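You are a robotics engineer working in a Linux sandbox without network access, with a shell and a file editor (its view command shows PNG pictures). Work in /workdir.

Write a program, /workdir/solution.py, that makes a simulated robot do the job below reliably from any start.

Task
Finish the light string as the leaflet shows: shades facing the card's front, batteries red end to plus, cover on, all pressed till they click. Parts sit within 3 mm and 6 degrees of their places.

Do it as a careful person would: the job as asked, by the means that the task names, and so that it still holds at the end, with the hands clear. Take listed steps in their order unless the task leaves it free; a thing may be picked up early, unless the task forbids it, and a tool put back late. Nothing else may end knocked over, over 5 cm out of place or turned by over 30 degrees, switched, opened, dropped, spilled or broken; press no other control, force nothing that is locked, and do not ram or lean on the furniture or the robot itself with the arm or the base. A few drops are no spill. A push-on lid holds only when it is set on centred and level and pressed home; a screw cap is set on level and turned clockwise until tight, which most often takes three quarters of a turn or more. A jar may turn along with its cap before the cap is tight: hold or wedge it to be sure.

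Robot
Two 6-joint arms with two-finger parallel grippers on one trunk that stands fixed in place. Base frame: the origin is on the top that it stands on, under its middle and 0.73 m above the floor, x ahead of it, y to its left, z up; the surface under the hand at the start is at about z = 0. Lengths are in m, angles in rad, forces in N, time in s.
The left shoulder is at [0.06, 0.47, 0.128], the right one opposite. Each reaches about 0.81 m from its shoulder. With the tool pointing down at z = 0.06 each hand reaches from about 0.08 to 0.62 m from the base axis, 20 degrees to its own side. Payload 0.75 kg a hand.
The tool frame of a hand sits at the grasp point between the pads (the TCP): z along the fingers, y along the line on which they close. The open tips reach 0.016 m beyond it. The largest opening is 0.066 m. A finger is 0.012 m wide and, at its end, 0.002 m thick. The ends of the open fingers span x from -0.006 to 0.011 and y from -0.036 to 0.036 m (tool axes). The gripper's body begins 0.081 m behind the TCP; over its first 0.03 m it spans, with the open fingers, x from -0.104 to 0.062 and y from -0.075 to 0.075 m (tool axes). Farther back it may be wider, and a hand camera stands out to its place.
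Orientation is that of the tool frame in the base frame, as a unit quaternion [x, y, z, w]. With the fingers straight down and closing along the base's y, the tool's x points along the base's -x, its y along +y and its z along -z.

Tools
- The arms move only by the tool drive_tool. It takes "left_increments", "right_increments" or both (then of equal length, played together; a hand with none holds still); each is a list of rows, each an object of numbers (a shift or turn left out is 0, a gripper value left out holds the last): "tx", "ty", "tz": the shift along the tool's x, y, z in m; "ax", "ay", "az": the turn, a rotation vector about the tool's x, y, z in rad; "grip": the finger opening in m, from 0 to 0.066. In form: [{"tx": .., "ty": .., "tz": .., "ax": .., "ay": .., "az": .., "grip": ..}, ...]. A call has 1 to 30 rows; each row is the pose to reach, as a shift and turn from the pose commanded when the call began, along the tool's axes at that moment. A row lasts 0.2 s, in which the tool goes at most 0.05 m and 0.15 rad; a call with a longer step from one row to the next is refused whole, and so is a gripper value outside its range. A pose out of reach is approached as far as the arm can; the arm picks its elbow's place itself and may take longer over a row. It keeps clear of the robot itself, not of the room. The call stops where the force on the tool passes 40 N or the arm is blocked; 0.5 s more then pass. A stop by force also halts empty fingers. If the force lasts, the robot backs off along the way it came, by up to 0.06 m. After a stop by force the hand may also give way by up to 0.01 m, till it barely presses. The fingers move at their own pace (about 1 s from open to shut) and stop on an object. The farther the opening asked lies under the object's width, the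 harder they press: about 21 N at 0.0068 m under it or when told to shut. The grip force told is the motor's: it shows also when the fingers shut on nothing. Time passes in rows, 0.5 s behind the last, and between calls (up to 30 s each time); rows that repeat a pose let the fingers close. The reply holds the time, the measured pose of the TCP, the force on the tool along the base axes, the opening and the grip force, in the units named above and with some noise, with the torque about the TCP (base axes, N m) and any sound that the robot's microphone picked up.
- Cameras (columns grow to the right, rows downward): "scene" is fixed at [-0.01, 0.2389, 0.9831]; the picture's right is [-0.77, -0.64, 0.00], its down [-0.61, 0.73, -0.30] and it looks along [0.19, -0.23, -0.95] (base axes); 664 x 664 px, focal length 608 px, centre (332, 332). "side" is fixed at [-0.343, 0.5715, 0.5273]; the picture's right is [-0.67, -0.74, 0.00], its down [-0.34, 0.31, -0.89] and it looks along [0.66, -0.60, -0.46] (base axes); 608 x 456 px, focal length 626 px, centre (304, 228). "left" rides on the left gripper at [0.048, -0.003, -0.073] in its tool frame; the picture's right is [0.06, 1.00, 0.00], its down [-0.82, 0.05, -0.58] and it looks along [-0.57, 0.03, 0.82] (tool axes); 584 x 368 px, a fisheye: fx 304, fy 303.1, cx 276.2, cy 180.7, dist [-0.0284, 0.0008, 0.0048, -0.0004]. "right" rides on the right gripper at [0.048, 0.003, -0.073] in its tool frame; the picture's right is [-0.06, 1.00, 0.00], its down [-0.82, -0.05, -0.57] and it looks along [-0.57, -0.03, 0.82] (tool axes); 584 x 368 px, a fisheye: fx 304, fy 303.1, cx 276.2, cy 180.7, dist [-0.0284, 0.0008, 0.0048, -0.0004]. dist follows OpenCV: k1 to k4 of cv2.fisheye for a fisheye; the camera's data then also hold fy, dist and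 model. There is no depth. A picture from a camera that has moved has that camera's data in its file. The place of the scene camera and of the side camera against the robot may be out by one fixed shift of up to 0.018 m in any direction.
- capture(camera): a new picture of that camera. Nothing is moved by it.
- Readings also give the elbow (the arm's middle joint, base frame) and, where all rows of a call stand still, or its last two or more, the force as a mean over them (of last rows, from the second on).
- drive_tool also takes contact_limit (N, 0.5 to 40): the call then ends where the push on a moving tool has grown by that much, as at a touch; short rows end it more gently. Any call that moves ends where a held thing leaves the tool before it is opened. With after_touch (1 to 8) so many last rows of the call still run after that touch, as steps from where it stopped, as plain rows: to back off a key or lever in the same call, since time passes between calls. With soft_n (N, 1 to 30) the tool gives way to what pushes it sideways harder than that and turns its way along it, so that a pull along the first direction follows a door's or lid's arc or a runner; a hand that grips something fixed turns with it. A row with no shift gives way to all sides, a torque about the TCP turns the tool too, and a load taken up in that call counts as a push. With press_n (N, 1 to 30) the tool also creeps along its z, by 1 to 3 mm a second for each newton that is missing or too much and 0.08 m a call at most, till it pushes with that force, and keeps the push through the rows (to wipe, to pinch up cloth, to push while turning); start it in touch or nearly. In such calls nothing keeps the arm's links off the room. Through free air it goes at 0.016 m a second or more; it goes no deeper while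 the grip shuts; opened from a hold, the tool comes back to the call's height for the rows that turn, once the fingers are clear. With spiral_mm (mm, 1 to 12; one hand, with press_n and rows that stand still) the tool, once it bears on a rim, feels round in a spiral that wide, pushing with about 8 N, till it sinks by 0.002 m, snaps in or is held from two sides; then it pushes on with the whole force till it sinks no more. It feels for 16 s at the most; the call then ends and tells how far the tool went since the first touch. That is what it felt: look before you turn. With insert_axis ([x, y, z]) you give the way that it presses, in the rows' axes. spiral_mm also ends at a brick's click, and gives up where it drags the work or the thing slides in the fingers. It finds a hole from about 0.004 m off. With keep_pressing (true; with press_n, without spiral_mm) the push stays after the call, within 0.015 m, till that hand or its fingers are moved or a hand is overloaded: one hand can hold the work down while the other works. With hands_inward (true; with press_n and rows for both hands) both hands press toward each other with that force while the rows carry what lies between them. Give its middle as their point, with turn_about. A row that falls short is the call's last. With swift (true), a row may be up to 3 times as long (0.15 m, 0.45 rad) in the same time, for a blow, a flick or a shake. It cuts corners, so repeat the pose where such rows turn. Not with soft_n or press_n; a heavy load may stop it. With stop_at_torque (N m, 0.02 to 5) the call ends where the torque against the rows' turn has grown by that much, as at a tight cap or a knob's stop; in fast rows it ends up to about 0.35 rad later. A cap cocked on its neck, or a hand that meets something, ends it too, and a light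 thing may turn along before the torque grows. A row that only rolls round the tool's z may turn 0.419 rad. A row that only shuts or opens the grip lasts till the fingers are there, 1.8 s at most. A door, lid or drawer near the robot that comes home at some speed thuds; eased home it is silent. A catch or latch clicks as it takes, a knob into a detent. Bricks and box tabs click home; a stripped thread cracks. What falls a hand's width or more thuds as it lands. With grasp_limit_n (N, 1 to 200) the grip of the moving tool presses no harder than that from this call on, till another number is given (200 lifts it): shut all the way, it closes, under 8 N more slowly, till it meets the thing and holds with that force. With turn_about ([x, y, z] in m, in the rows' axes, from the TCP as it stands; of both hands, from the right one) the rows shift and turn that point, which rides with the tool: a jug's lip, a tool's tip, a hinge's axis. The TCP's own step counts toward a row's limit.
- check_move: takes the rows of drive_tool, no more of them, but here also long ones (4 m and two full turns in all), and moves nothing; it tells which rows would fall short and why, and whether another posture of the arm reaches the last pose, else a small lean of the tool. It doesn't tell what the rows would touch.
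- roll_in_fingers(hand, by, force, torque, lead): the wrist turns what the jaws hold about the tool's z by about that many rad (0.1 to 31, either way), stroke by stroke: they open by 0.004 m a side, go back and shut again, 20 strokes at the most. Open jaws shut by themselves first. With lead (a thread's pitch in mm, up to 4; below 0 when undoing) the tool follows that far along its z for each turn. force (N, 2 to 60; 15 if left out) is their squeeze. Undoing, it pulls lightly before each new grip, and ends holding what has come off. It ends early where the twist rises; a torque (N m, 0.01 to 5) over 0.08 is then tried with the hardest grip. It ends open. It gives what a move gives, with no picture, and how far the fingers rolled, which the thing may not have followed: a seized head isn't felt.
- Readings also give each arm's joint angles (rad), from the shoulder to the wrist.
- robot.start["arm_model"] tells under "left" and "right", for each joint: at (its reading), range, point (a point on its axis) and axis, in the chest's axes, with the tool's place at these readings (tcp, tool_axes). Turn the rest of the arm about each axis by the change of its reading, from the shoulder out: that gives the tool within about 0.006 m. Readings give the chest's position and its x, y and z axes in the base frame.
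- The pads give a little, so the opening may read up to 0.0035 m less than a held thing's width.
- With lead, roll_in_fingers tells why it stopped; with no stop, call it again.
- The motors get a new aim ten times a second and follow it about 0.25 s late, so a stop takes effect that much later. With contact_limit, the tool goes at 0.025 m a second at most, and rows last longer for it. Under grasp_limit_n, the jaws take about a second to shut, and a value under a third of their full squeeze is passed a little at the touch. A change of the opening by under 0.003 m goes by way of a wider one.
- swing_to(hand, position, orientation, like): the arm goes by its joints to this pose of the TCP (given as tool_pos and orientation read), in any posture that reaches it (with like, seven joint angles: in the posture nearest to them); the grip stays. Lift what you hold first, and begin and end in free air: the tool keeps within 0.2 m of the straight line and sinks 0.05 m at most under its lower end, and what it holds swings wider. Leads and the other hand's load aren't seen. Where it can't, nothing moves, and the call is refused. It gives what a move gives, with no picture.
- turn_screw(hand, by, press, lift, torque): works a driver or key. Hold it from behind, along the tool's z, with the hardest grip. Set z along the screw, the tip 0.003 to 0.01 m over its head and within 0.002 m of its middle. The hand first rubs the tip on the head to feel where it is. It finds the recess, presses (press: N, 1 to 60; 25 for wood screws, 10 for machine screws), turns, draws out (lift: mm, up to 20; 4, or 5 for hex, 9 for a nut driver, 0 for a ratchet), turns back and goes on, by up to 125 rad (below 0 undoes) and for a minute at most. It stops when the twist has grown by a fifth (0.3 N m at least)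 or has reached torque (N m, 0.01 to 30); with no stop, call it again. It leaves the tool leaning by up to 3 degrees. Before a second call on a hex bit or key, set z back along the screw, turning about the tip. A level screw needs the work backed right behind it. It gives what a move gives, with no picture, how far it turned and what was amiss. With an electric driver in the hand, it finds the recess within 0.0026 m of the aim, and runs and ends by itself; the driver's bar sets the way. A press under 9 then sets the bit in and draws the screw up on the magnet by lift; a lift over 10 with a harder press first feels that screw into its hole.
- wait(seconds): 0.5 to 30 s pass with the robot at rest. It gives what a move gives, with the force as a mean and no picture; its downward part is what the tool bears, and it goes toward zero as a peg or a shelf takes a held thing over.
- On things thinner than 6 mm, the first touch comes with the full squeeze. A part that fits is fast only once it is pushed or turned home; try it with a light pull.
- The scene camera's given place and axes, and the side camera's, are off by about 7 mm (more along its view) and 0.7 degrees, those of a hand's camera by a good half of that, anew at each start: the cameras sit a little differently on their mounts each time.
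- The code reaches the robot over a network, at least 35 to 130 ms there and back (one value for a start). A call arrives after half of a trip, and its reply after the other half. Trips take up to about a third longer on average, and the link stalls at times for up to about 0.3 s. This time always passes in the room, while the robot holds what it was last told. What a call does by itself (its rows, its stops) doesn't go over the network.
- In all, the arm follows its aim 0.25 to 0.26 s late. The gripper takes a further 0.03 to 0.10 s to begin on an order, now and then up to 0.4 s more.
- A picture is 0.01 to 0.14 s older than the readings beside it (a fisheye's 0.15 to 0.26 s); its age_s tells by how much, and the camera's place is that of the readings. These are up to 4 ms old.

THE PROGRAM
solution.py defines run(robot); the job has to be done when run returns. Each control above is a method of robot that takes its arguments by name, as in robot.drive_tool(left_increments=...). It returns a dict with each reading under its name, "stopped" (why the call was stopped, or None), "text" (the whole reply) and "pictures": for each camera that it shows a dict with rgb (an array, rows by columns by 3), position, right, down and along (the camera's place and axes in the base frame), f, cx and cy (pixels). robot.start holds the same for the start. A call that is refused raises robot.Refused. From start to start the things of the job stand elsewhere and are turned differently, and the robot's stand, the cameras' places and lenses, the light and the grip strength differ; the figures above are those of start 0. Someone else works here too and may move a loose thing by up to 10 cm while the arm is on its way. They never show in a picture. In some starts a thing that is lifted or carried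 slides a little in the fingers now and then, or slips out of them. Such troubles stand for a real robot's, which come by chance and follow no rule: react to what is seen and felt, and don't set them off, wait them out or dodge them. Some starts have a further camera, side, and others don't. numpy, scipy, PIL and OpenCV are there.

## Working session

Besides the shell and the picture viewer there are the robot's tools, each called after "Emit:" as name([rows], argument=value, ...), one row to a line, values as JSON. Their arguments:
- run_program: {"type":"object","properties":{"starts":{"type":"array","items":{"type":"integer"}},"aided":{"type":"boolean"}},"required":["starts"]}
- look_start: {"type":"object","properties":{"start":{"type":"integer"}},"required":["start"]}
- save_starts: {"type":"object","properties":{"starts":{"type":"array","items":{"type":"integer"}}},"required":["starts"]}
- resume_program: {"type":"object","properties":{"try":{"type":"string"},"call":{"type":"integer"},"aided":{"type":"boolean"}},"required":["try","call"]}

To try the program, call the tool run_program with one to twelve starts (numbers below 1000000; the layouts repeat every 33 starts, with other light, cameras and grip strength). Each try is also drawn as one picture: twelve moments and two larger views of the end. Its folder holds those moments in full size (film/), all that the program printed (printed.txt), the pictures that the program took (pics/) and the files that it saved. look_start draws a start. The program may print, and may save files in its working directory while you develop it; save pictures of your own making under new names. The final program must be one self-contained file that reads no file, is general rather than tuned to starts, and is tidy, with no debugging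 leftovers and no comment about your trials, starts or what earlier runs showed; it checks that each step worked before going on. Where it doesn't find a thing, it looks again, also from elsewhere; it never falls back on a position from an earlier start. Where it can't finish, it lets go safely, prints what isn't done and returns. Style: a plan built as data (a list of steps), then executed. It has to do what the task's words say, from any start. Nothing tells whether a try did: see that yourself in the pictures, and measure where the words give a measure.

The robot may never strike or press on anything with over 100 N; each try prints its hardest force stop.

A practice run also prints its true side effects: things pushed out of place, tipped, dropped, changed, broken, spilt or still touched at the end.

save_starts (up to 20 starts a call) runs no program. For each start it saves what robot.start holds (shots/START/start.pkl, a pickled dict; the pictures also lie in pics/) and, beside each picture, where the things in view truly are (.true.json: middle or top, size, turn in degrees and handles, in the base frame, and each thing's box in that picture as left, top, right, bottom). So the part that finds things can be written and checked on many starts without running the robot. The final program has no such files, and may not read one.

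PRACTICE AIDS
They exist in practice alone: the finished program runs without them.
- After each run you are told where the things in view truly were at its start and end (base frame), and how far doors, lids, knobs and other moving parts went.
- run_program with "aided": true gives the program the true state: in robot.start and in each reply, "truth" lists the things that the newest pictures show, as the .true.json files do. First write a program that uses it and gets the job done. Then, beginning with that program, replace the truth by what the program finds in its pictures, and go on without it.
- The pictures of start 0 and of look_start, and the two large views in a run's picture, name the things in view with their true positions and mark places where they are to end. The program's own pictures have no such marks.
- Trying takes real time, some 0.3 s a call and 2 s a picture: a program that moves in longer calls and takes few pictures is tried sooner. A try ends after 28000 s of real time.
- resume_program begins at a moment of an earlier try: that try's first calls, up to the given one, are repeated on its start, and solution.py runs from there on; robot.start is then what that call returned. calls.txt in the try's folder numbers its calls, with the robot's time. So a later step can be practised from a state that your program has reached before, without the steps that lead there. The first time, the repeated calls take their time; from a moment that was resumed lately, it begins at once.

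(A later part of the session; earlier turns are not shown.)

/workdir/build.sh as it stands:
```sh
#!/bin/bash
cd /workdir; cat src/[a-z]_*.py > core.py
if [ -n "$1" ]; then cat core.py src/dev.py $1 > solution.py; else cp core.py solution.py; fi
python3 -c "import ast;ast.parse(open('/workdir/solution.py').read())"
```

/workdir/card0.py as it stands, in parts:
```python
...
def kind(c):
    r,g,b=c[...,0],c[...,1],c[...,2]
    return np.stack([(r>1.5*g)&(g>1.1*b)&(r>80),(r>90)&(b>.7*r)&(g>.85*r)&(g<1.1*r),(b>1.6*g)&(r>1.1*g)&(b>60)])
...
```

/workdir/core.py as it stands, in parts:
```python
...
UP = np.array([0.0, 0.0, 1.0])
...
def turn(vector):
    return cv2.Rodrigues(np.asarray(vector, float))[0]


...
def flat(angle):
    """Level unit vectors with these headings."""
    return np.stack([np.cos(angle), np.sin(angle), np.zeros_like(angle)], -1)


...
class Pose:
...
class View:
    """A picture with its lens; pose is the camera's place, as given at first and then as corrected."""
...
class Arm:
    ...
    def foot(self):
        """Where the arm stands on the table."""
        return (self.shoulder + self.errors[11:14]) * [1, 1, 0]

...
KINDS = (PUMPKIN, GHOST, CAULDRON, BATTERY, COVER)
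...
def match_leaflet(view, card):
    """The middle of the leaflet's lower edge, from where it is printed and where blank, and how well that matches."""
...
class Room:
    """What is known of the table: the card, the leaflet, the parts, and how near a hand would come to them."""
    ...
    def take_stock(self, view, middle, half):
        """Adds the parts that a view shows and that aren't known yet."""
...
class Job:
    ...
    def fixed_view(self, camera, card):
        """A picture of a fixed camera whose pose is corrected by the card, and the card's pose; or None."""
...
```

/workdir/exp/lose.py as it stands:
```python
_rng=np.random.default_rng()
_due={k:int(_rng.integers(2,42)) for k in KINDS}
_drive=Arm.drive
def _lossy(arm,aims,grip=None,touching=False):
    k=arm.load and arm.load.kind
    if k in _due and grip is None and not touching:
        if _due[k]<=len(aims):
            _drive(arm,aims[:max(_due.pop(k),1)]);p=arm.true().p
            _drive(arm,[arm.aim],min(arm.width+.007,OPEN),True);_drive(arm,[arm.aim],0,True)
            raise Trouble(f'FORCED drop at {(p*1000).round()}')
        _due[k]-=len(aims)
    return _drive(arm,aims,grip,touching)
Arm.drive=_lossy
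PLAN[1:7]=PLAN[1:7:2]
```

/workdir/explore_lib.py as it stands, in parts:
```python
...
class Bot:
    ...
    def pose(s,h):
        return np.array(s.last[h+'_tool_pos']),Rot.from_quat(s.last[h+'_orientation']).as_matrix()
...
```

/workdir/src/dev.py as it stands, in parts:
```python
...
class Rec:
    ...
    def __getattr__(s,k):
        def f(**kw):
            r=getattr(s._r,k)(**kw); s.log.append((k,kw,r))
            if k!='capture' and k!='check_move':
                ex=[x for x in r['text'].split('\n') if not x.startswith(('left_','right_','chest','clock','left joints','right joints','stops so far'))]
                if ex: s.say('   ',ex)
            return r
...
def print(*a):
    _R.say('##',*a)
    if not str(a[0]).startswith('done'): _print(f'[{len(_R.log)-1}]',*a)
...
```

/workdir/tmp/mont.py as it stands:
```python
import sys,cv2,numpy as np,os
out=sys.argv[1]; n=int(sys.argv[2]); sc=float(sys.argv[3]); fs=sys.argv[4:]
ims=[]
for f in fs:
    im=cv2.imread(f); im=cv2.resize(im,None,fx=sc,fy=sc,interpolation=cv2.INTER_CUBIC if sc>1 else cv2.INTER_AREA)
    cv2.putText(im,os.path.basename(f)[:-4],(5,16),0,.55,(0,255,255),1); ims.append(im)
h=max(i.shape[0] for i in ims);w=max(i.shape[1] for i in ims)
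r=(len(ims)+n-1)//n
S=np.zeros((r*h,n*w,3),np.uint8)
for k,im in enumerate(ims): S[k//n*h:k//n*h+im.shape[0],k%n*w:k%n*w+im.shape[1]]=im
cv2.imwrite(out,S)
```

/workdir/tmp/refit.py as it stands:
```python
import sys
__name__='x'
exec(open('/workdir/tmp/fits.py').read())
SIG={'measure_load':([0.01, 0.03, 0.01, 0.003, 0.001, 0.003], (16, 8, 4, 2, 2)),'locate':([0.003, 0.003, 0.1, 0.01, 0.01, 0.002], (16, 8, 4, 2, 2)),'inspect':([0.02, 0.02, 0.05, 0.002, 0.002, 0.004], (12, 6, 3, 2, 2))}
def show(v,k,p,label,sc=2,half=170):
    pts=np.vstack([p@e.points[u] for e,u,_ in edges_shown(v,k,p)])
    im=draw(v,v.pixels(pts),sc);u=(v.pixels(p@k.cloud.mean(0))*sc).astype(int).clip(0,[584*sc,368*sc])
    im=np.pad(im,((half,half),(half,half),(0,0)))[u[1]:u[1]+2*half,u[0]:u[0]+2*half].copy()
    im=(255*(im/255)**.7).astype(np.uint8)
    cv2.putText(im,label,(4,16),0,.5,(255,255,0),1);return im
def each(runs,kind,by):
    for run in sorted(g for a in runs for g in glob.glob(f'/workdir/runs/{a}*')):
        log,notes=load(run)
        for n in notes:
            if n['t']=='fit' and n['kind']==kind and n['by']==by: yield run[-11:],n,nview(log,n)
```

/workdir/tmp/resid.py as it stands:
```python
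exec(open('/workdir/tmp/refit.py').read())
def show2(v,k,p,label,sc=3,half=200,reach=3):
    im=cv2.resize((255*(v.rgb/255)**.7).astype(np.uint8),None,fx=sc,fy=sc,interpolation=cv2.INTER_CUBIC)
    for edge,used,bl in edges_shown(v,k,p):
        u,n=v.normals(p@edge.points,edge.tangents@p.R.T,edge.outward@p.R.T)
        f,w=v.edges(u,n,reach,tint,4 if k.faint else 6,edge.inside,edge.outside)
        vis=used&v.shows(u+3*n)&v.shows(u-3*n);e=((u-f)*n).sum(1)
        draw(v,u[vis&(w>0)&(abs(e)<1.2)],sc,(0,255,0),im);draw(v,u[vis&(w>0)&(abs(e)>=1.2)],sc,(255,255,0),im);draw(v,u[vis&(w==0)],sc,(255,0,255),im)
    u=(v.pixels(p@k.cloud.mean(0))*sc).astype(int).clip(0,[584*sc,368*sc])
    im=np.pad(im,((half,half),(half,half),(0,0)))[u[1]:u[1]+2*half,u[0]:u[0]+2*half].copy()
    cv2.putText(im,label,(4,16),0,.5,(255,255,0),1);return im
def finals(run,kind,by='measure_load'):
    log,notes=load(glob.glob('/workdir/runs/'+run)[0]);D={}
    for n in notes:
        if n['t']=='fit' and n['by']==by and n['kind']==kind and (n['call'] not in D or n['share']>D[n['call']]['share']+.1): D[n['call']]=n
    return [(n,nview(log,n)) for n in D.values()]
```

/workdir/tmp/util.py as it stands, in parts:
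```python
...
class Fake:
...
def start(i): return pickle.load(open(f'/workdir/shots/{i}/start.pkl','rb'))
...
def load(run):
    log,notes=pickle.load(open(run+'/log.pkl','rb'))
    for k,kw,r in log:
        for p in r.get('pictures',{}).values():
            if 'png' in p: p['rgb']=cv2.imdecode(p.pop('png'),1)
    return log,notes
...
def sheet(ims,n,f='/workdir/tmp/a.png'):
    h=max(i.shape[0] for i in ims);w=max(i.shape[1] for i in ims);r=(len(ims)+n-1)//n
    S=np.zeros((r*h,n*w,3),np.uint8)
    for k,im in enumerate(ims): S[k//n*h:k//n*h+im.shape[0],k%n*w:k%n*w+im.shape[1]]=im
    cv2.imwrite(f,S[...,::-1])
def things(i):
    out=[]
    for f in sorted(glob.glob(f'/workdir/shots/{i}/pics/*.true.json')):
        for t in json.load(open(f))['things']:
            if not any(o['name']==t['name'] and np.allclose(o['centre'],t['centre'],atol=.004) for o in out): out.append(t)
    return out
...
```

View /workdir/tmp/a.png

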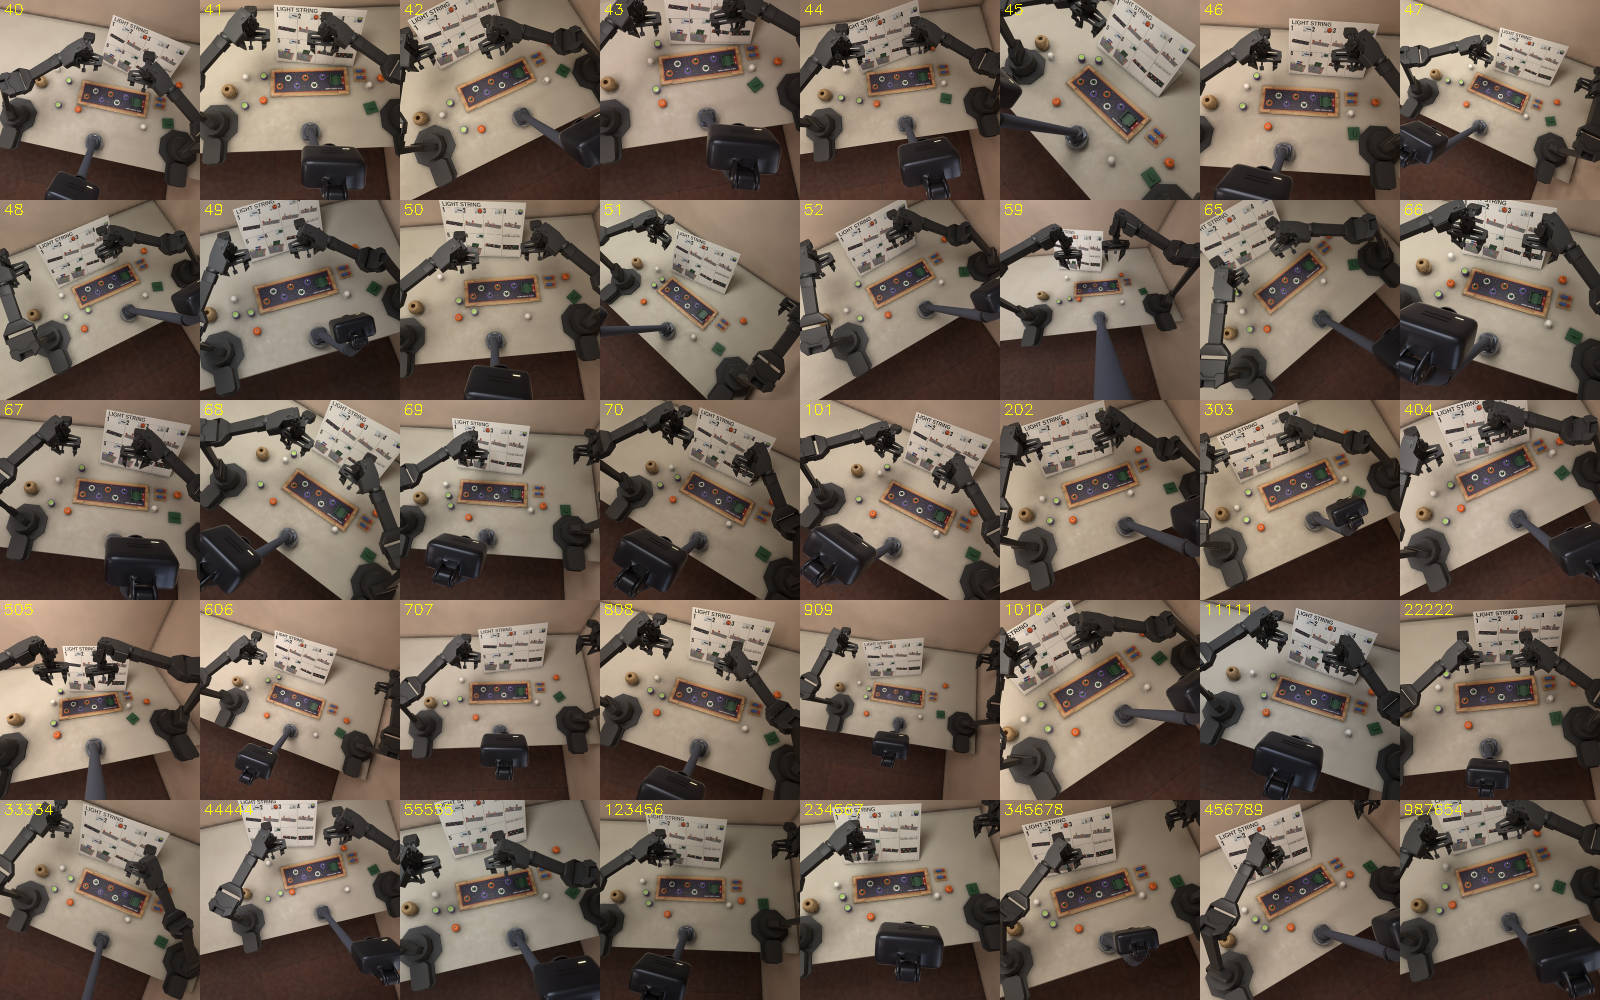

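```bash
cd /workdir; cat > tmp/surv.py <<'E'
exec(open('/workdir/tmp/util.py').read())
import os,core
ids=[int(a) for a in sys.argv[2:]] or sorted(int(x) for x in os.listdir('/workdir/shots') if x.isdigit())
cam=sys.argv[1]
cnt=[0]
_t=core.track_card
def tc(*a):
    r=_t(*a);cnt[0]=r[1];return r
core.track_card=tc
for i in ids:
    st=start(i);r=Fake(st);r.capture=lambda camera:st
    job=Job(r);f=job.fixed_view(cam,None)
    if not f: print(i,'NO CARD',cnt[0]);continue
    v,card=f
    T=things(i%33)+things(i)
    tc_=np.array([t for t in T if 'card' in t['name']][0]['centre'])
    off=(card.p-tc_)*[1,1,0]
    toW=lambda p: card@((np.array(p)-tc_)*[1,1,0])
    lf,sc=match_leaflet(v,card);L=[t for t in T if t['name']=='leaflet'][0]
    a=np.radians(L['yaw']+90);foot=toW(np.array(L['centre'])-flat(a)*L['size'][1]/2)
    d=(lf.p-foot)@turn(UP*a)
    room=Room(card,lf);room.take_stock(v,card.p,.5)
    TT=[t for t in (things(i) if len(things(i))>=len(things(i%33)) else things(i%33)) if any(k.name in t['name'] for k in KINDS)]
    kn=lambda t:'cover' if 'cover' in t['name'] else t['name'].split()[0]
    err=[min([np.linalg.norm((toW(t['centre'])-p.pose.p)[:2]) for t in TT if kn(t)==p.kind.name]+[1]) for p in room.loose]
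    false=[(p.kind.name,round(p.score,2),(p.pose.p[:2]*1000).round().tolist()) for p,e in zip(room.loose,err) if e>.025]
    miss=[k.name[:3] for k in KINDS for _ in range(k.count-sum(p.kind is k and e<=.025 for p,e in zip(room.loose,err)))]
    bad=cnt[0]<200 or abs(d[0])>.015 or abs(d[1])>.03 or abs(np.degrees(lf.yaw-card.yaw-a))>4 or false or miss
    if bad: print(i,'n',cnt[0],'off',(off[:2]*1000).round(),'yaw %.1f'%np.degrees(card.yaw),'leaf',(d[:2]*1000).round(),'%.0f %.2f'%(np.degrees(lf.yaw-card.yaw-a),sc),'maxerr %.0f'%(1000*max([e for e in err if e<=.025]+[0])),'miss',miss,'false',false,flush=True)
E
time python3 tmp/surv.py scene
```

```text
4 n 518 off [1. 2.] yaw 0.3 leaf [4. 7.] -0 0.60 maxerr 6 miss ['pum'] false []
5 n 376 off [4. 8.] yaw -0.1 leaf [6. 5.] -2 0.73 maxerr 3 miss ['pum'] false []
6 n 522 off [13. -9.] yaw -0.1 leaf [  75. -320.] -3 0.63 maxerr 4 miss ['pum'] false [('pumpkin', 0.69, [690.0, 83.0])]
8 n 563 off [ 8. -7.] yaw 0.2 leaf [0. 8.] -4 0.49 maxerr 8 miss [] false []
11 n 490 off [-7. -2.] yaw -0.6 leaf [4. 3.] -2 0.67 maxerr 3 miss ['pum'] false []Traceback (most recent call last):
  File "/workdir/tmp/surv.py", line 16, in <module>
    tc_=np.array([t for t in T if 'card' in t['name']][0]['centre'])
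                 ~~~~~~~~~~~~~~~~~~~~~~~~~~~~~~~~~~~~~^^^
IndexError: list index out of range

real	0m21.846s
user	0m21.553s
sys	0m0.684s
```

```bash
cd /workdir; python3 - <<'E'
s=open('tmp/surv.py').read()
s=s.replace("T=things(i%33)+things(i)","T=things(i)+[t for j in ALL if j%33==i%33 for t in things(j)]").replace("cam=sys.argv[1]","cam=sys.argv[1];ALL=sorted(int(x) for x in os.listdir('/workdir/shots') if x.isdigit())")
s=s.replace("tc_=np.array([t for t in T if 'card' in t['name']][0]['centre'])","tc_=np.array(([t['centre'] for t in T if 'card' in t['name']]+[[*(np.round((card.p[:2]-[.225,.04])/.05)*.05+[.225,.04]),0]])[0])")
s=s.replace("TT=[t for t in (things(i) if len(things(i))>=len(things(i%33)) else things(i%33)) if","TT=[t for t in T if")
open('tmp/surv.py','w').write(s)
E
time python3 tmp/surv.py scene 2>&1 | cut -c1-220
```

```text
4 n 518 off [1. 2.] yaw 0.3 leaf [4. 7.] -0 0.60 maxerr 6 miss ['pum'] false []
5 n 376 off [4. 8.] yaw -0.1 leaf [6. 5.] -2 0.73 maxerr 3 miss ['pum'] false []
6 n 522 off [13. -9.] yaw -0.1 leaf [  75. -320.] -3 0.63 maxerr 3 miss ['pum'] false [('pumpkin', 0.69, [690.0, 83.0])]
8 n 563 off [ 8. -7.] yaw 0.2 leaf [0. 8.] -4 0.49 maxerr 8 miss [] false []
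11 n 490 off [-7. -2.] yaw -0.6 leaf [4. 3.] -2 0.67 maxerr 3 miss ['pum'] false []
13 n 372 off [12. 12.] yaw -0.3 leaf [7. 0.] -1 0.99 maxerr 6 miss ['gho'] false [('ghost', 0.48, [267.0, 176.0])]
16 n 483 off [7. 6.] yaw -0.3 leaf [7. 6.] -2 0.88 maxerr 3 miss ['bat', 'bat'] false []
19 n 471 off [12.  6.] yaw -0.2 leaf [1. 1.] -2 0.65 maxerr 5 miss ['pum'] false []
23 n 519 off [-8.  1.] yaw -0.2 leaf [ 3. 12.] -2 0.58 maxerr 11 miss ['bat'] false []
25 n 548 off [  7. -14.] yaw -0.6 leaf [9. 6.] 3 0.71 maxerr 3 miss ['pum'] false []
26 n 519 off [-7. -7.] yaw 0.4 leaf [4. 0.] -0 0.94 maxerr 2 miss ['pum', 'bat'] false []
28 n 512 off [ 6. -6.] yaw 0.0 leaf [187. 304.] -17 0.55 maxerr 3 miss [] false []
29 n 496 off [-8.  8.] yaw 0.5 leaf [  9. 102.] -5 0.70 maxerr 7 miss [] false []
30 NO CARD 26
31 n 290 off [  5. -15.] yaw 0.3 leaf [-1. 51.] -2 0.99 maxerr 0 miss ['pum', 'pum', 'gho', 'gho', 'cau', 'cau', 'bat', 'bat', 'cov'] false [('pumpkin', 1.0, [70.0, 255.0]), ('pumpkin', 1.0, [154.0, -327.0]), ('cauldron'
32 n 569 off [-12.   8.] yaw -0.1 leaf [4. 1.] -1 0.74 maxerr 3 miss ['pum'] false []
34 n 513 off [-10.   2.] yaw -0.2 leaf [ 4. -2.] -1 0.60 maxerr 3 miss ['pum', 'bat'] false []
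35 n 562 off [-21.   4.] yaw 0.1 leaf [ 2. -1.] -1 0.86 maxerr 2 miss ['cau'] false []
36 n 550 off [ 3. -1.] yaw -0.1 leaf [140.  20.] 0 0.77 maxerr 4 miss [] false []
37 n 516 off [ 0. -3.] yaw 0.2 leaf [4. 8.] -0 0.90 maxerr 9 miss ['bat'] false []
40 n 504 off [  7. -11.] yaw -1.1 leaf [5. 7.] -3 0.60 maxerr 4 miss ['gho'] false []
42 n 518 off [ -9. -11.] yaw 0.2 leaf [ 6. -4.] -2 0.70 maxerr 3 miss ['pum'] false []
67 n 514 off [ 6. -1.] yaw 0.4 leaf [ 23. 362.] 3 0.36 maxerr 3 miss [] false []
68 n 501 off [-5. 13.] yaw -0.3 leaf [ 12. 105.] -3 0.69 maxerr 5 miss [] false []
101 n 493 off [-16.  -6.] yaw -0.2 leaf [  0. 113.] -3 0.65 maxerr 3 miss [] false []
404 n 568 off [ 7. -7.] yaw 0.6 leaf [121. 197.] 1 0.55 maxerr 4 miss [] false []
22222 n 560 off [5. 2.] yaw -0.3 leaf [3. 0.] -1 0.66 maxerr 7 miss ['gho'] false [('ghost', 0.86, [426.0, 228.0])]
33334 n 496 off [ 7. 11.] yaw 0.4 leaf [4. 7.] -0 0.78 maxerr 9 miss ['bat'] false []
55555 n 526 off [-12.  14.] yaw 0.7 leaf [6. 2.] -3 0.92 maxerr 4 miss ['bat'] false []
234567 n 520 off [-1.  2.] yaw -0.3 leaf [16. 12.] -8 0.65 maxerr 3 miss [] false []
real	2m18.911s
user	2m18.064s
sys	0m2.882s
```

```bash
cd /workdir; cat > tmp/leafchk.py <<'E'
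exec(open('/workdir/tmp/util.py').read())
import re,os
ALL=sorted(int(x) for x in os.listdir('/workdir/shots') if x.isdigit())
seen=set()
for run in sorted(glob.glob('/workdir/runs/0[12]*/trace.txt')):
    i=int(run.split('start')[1].split('/')[0])
    if i in seen: continue
    l=[x for x in open(run) if ' leaflet [' in x]
    if not l: continue
    seen.add(i)
    v=[float(x) for x in re.findall(r'-?\d+\.?\d*',l[0].split('leaflet')[1])]
    L=[t for j in ALL if j%33==i%33 for t in things(j) if t['name']=='leaflet'][0]
    a=np.radians(L['yaw']+90);foot=np.array(L['centre'])-flat(a)*L['size'][1]/2
    print(i,((np.array(v[:2])-foot[:2]*1000)).round(),v[3]-np.degrees(a).round(),v[4],end=' | ')
E
python3 tmp/leafchk.py; rm -f tmp/a.png; python3 tmp/mont.py tmp/a.png 4 0.6 shots/30/pics/000_scene.png shots/13/pics/000_scene.png shots/1/pics/000_scene.png shots/39/pics/000_scene.png shots/22222/pics/000_scene.png shots/505/pics/000_scene.png shots/59/pics/000_scene.png shots/234567/pics/000_scene.png
```

```text
0 [12. 16.] 0.0 0.98 | 1 [ 10. -10.] -1.0 0.98 | 2 [ 3. -3.] -1.0 0.97 | 3 [-3. -1.] -2.0 0.98 | 4 [ 5. 11.] -2.0 1.0 | 10 [15. -2.] -1.0 0.99 | 19 [17.  7.] -2.0 0.99 | 11 [-4.  1.] -3.0 0.99 | 12 [16.  6.] 0.0 0.98 | 13 [19. 12.] -1.0 0.98 | 5 [ 6. 12.] 0.0 0.98 | 6 [16. -5.] -3.0 0.99 | 7 [-7. 18.] -2.0 0.99 | 8 [ 9. -7.] 0.0 0.99 | 9 [ 5. -9.] -2.0 0.99 | 14 [15. 13.] -2.0 0.99 | 15 [7. 6.] -2.0 0.98 | 16 [13. 11.] -2.0 0.98 | 17 [ 9. 19.] -3.0 0.98 | 18 [ 3. 10.] 0.0 0.99 | 20 [16. 19.] -1.0 0.99 | 21 [-2. -8.] -1.0 0.99 | 22 [-3. 22.] -2.0 0.98 | 23 [-4.  4.] -4.0 0.98 | 24 [-8. 12.] -1.0 1.0 | 25 [ 13. -11.] -2.0 0.97 | 26 [-5. -6.] 0.0 0.99 | 27 [-2.  7.] -2.0 1.0 | 28 [ 8. -2.] -1.0 0.99 | 29 [-2. 13.] -2.0 0.98 | 53 [ 1. -8.] -1.0 0.99 | 54 [23. -1.] -1.0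 1.0 | 55 [-3. 11.] -2.0 0.99 | 56 [-11.  12.] -2.0 0.98 | 57 [22. -3.] -1.0 0.85 | 58 [-1. -2.] 0.0 0.97 | 59 [ -5. -15.] -2.0 0.97 | 60 [-1.  5.] -2.0 0.98 | 61 [  0. -14.] -1.0 0.96 | 62 [3. 4.] -2.0 0.98 | 63 [-14.   6.] -1.0 0.99 | 64 [4. 7.] -2.0 0.99 | 
```

View /workdir/tmp/a.png

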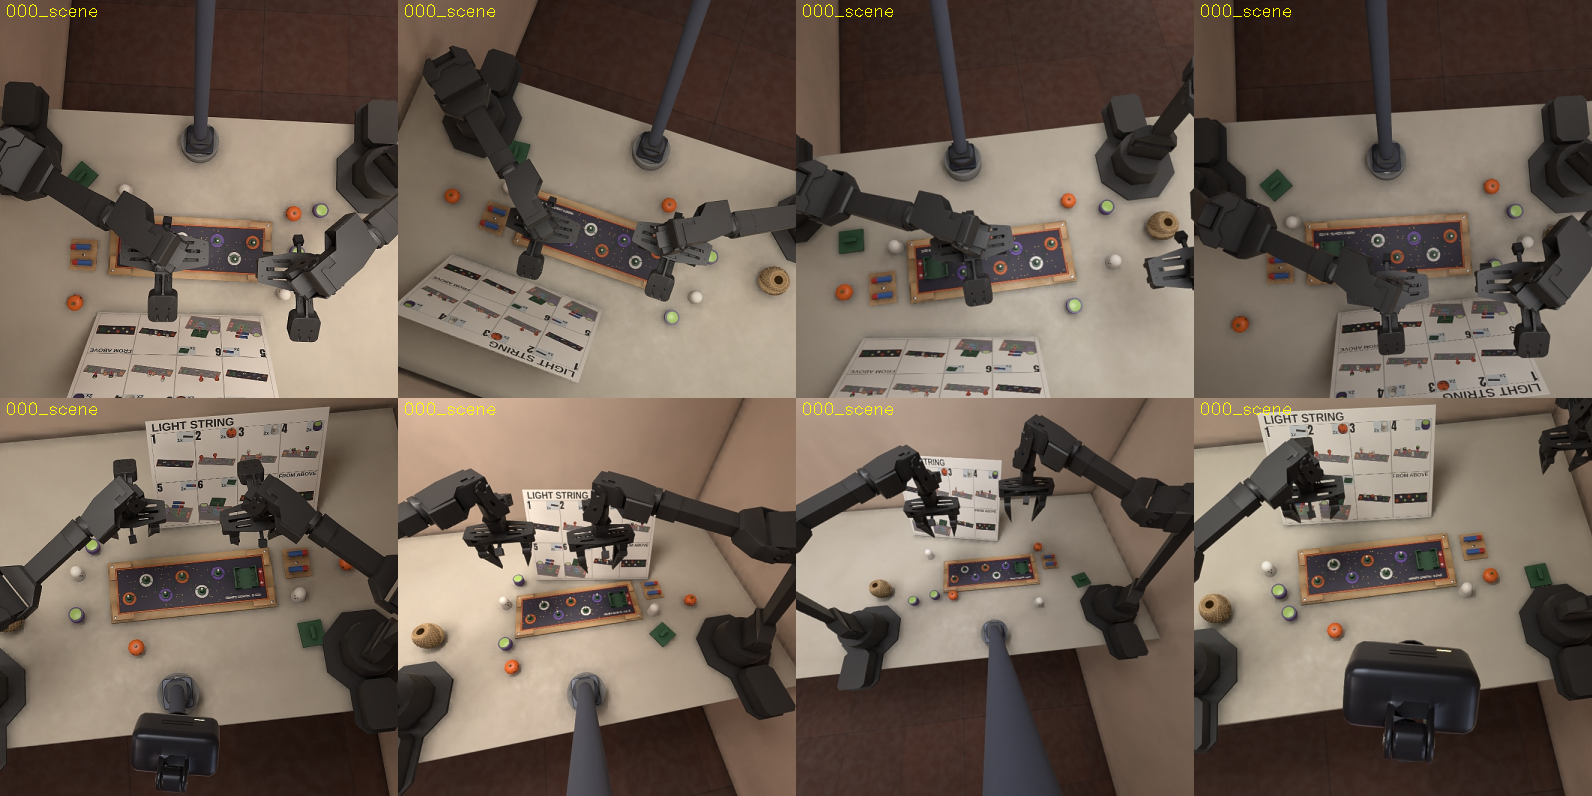

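```bash
cd /workdir; cat > tmp/leafhand.py <<'E'
exec(open('/workdir/tmp/resid.py').read())
import re
ims=[]
for run in sorted(glob.glob('/workdir/runs/020*'))[:8]:
    log,notes=load(run)
    l=[x for x in open(run+'/trace.txt') if ' leaflet [' in x][0];v0=[float(x) for x in re.findall(r'-?\d+\.?\d*',l.split('leaflet')[1])]
    o=''
    for k,n in enumerate([n for n in notes if n['t']=='card' and n['arm']][:4]):
        v=View(log[n['call']][2]['pictures'][n['arm']]);v.pose=Pose(*n['cam'])
        p,s=match_leaflet(v,Pose(*n['card']));o+=' | %s %.0f %.2f'%((p.p[:2]*1000-v0[:2]).round(),np.degrees(p.yaw)-v0[3],s)
        if k%2==0: ims.append(cv2.resize(v.rgb.astype(np.uint8),None,fx=.6,fy=.6))
    print(run[-7:],o)
sheet(ims,4)
E
rm -f tmp/a.png; python3 tmp/leafhand.py
```

```text
start53  | [ 120. -296.] 0 0.32 | [ 8. 32.] -4 0.33 | [12. -0.] 8 0.37 | [48. 32.] -18 0.39
start54  | [36. 56.] -6 0.30 | [  80. -304.] 36 0.25 | [4. 8.] -4 0.36 | [12.  8.] -2 0.37
start55  | [16. -8.] -12 0.32 | [20.  8.] -6 0.41 | [44. -8.] 8 0.33 | [-124.   -8.] 30 0.33
start56  | [  92. -208.] 16 0.45 | [  80. -248.] 8 0.38 | [32. -8.] 10 0.38 | [8. 8.] 8 0.38
start57  | [-24. 296.] -30 0.38 | [28.  0.] -8 0.43 | [ 88. 344.] -2 0.25 | [16. 56.] -22 0.25
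start58  | [ 104. -216.] 18 0.41 | [ 32. -88.] -22 0.34 | [36. -0.] 12 0.32 | [16. -8.] 14 0.35
start59  | [-120.  -96.] -10 0.34 | [-112.   88.] -10 0.40 | [16.  8.] -4 0.50 | [12.  8.] -2 0.48
start60  | [ 0. -8.] -6 0.42 | [-12. -16.] 10 0.45 | [16. -8.] 10 0.30 | [8. 0.] -8 0.33
```

View /workdir/tmp/a.png

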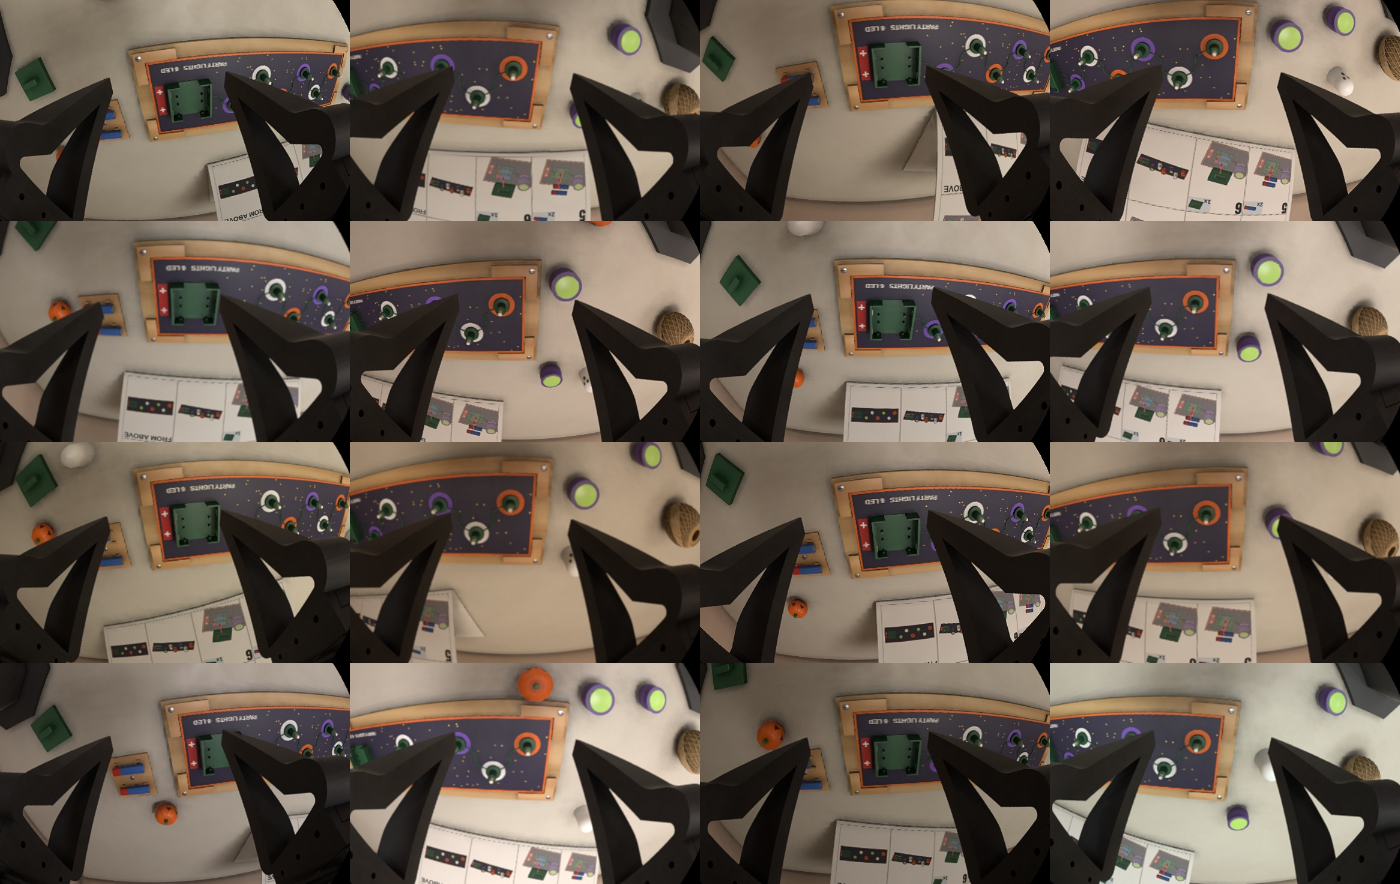

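```bash
cd /workdir; sed -i 's/_rng.integers(2,42)/_rng.integers(2,20)/' exp/lose.py; sed -i "s/'stops so far'))/'stops so far','head pan'))/" src/dev.py; ./build.sh exp/lose.py
```

```text
(no output)
```

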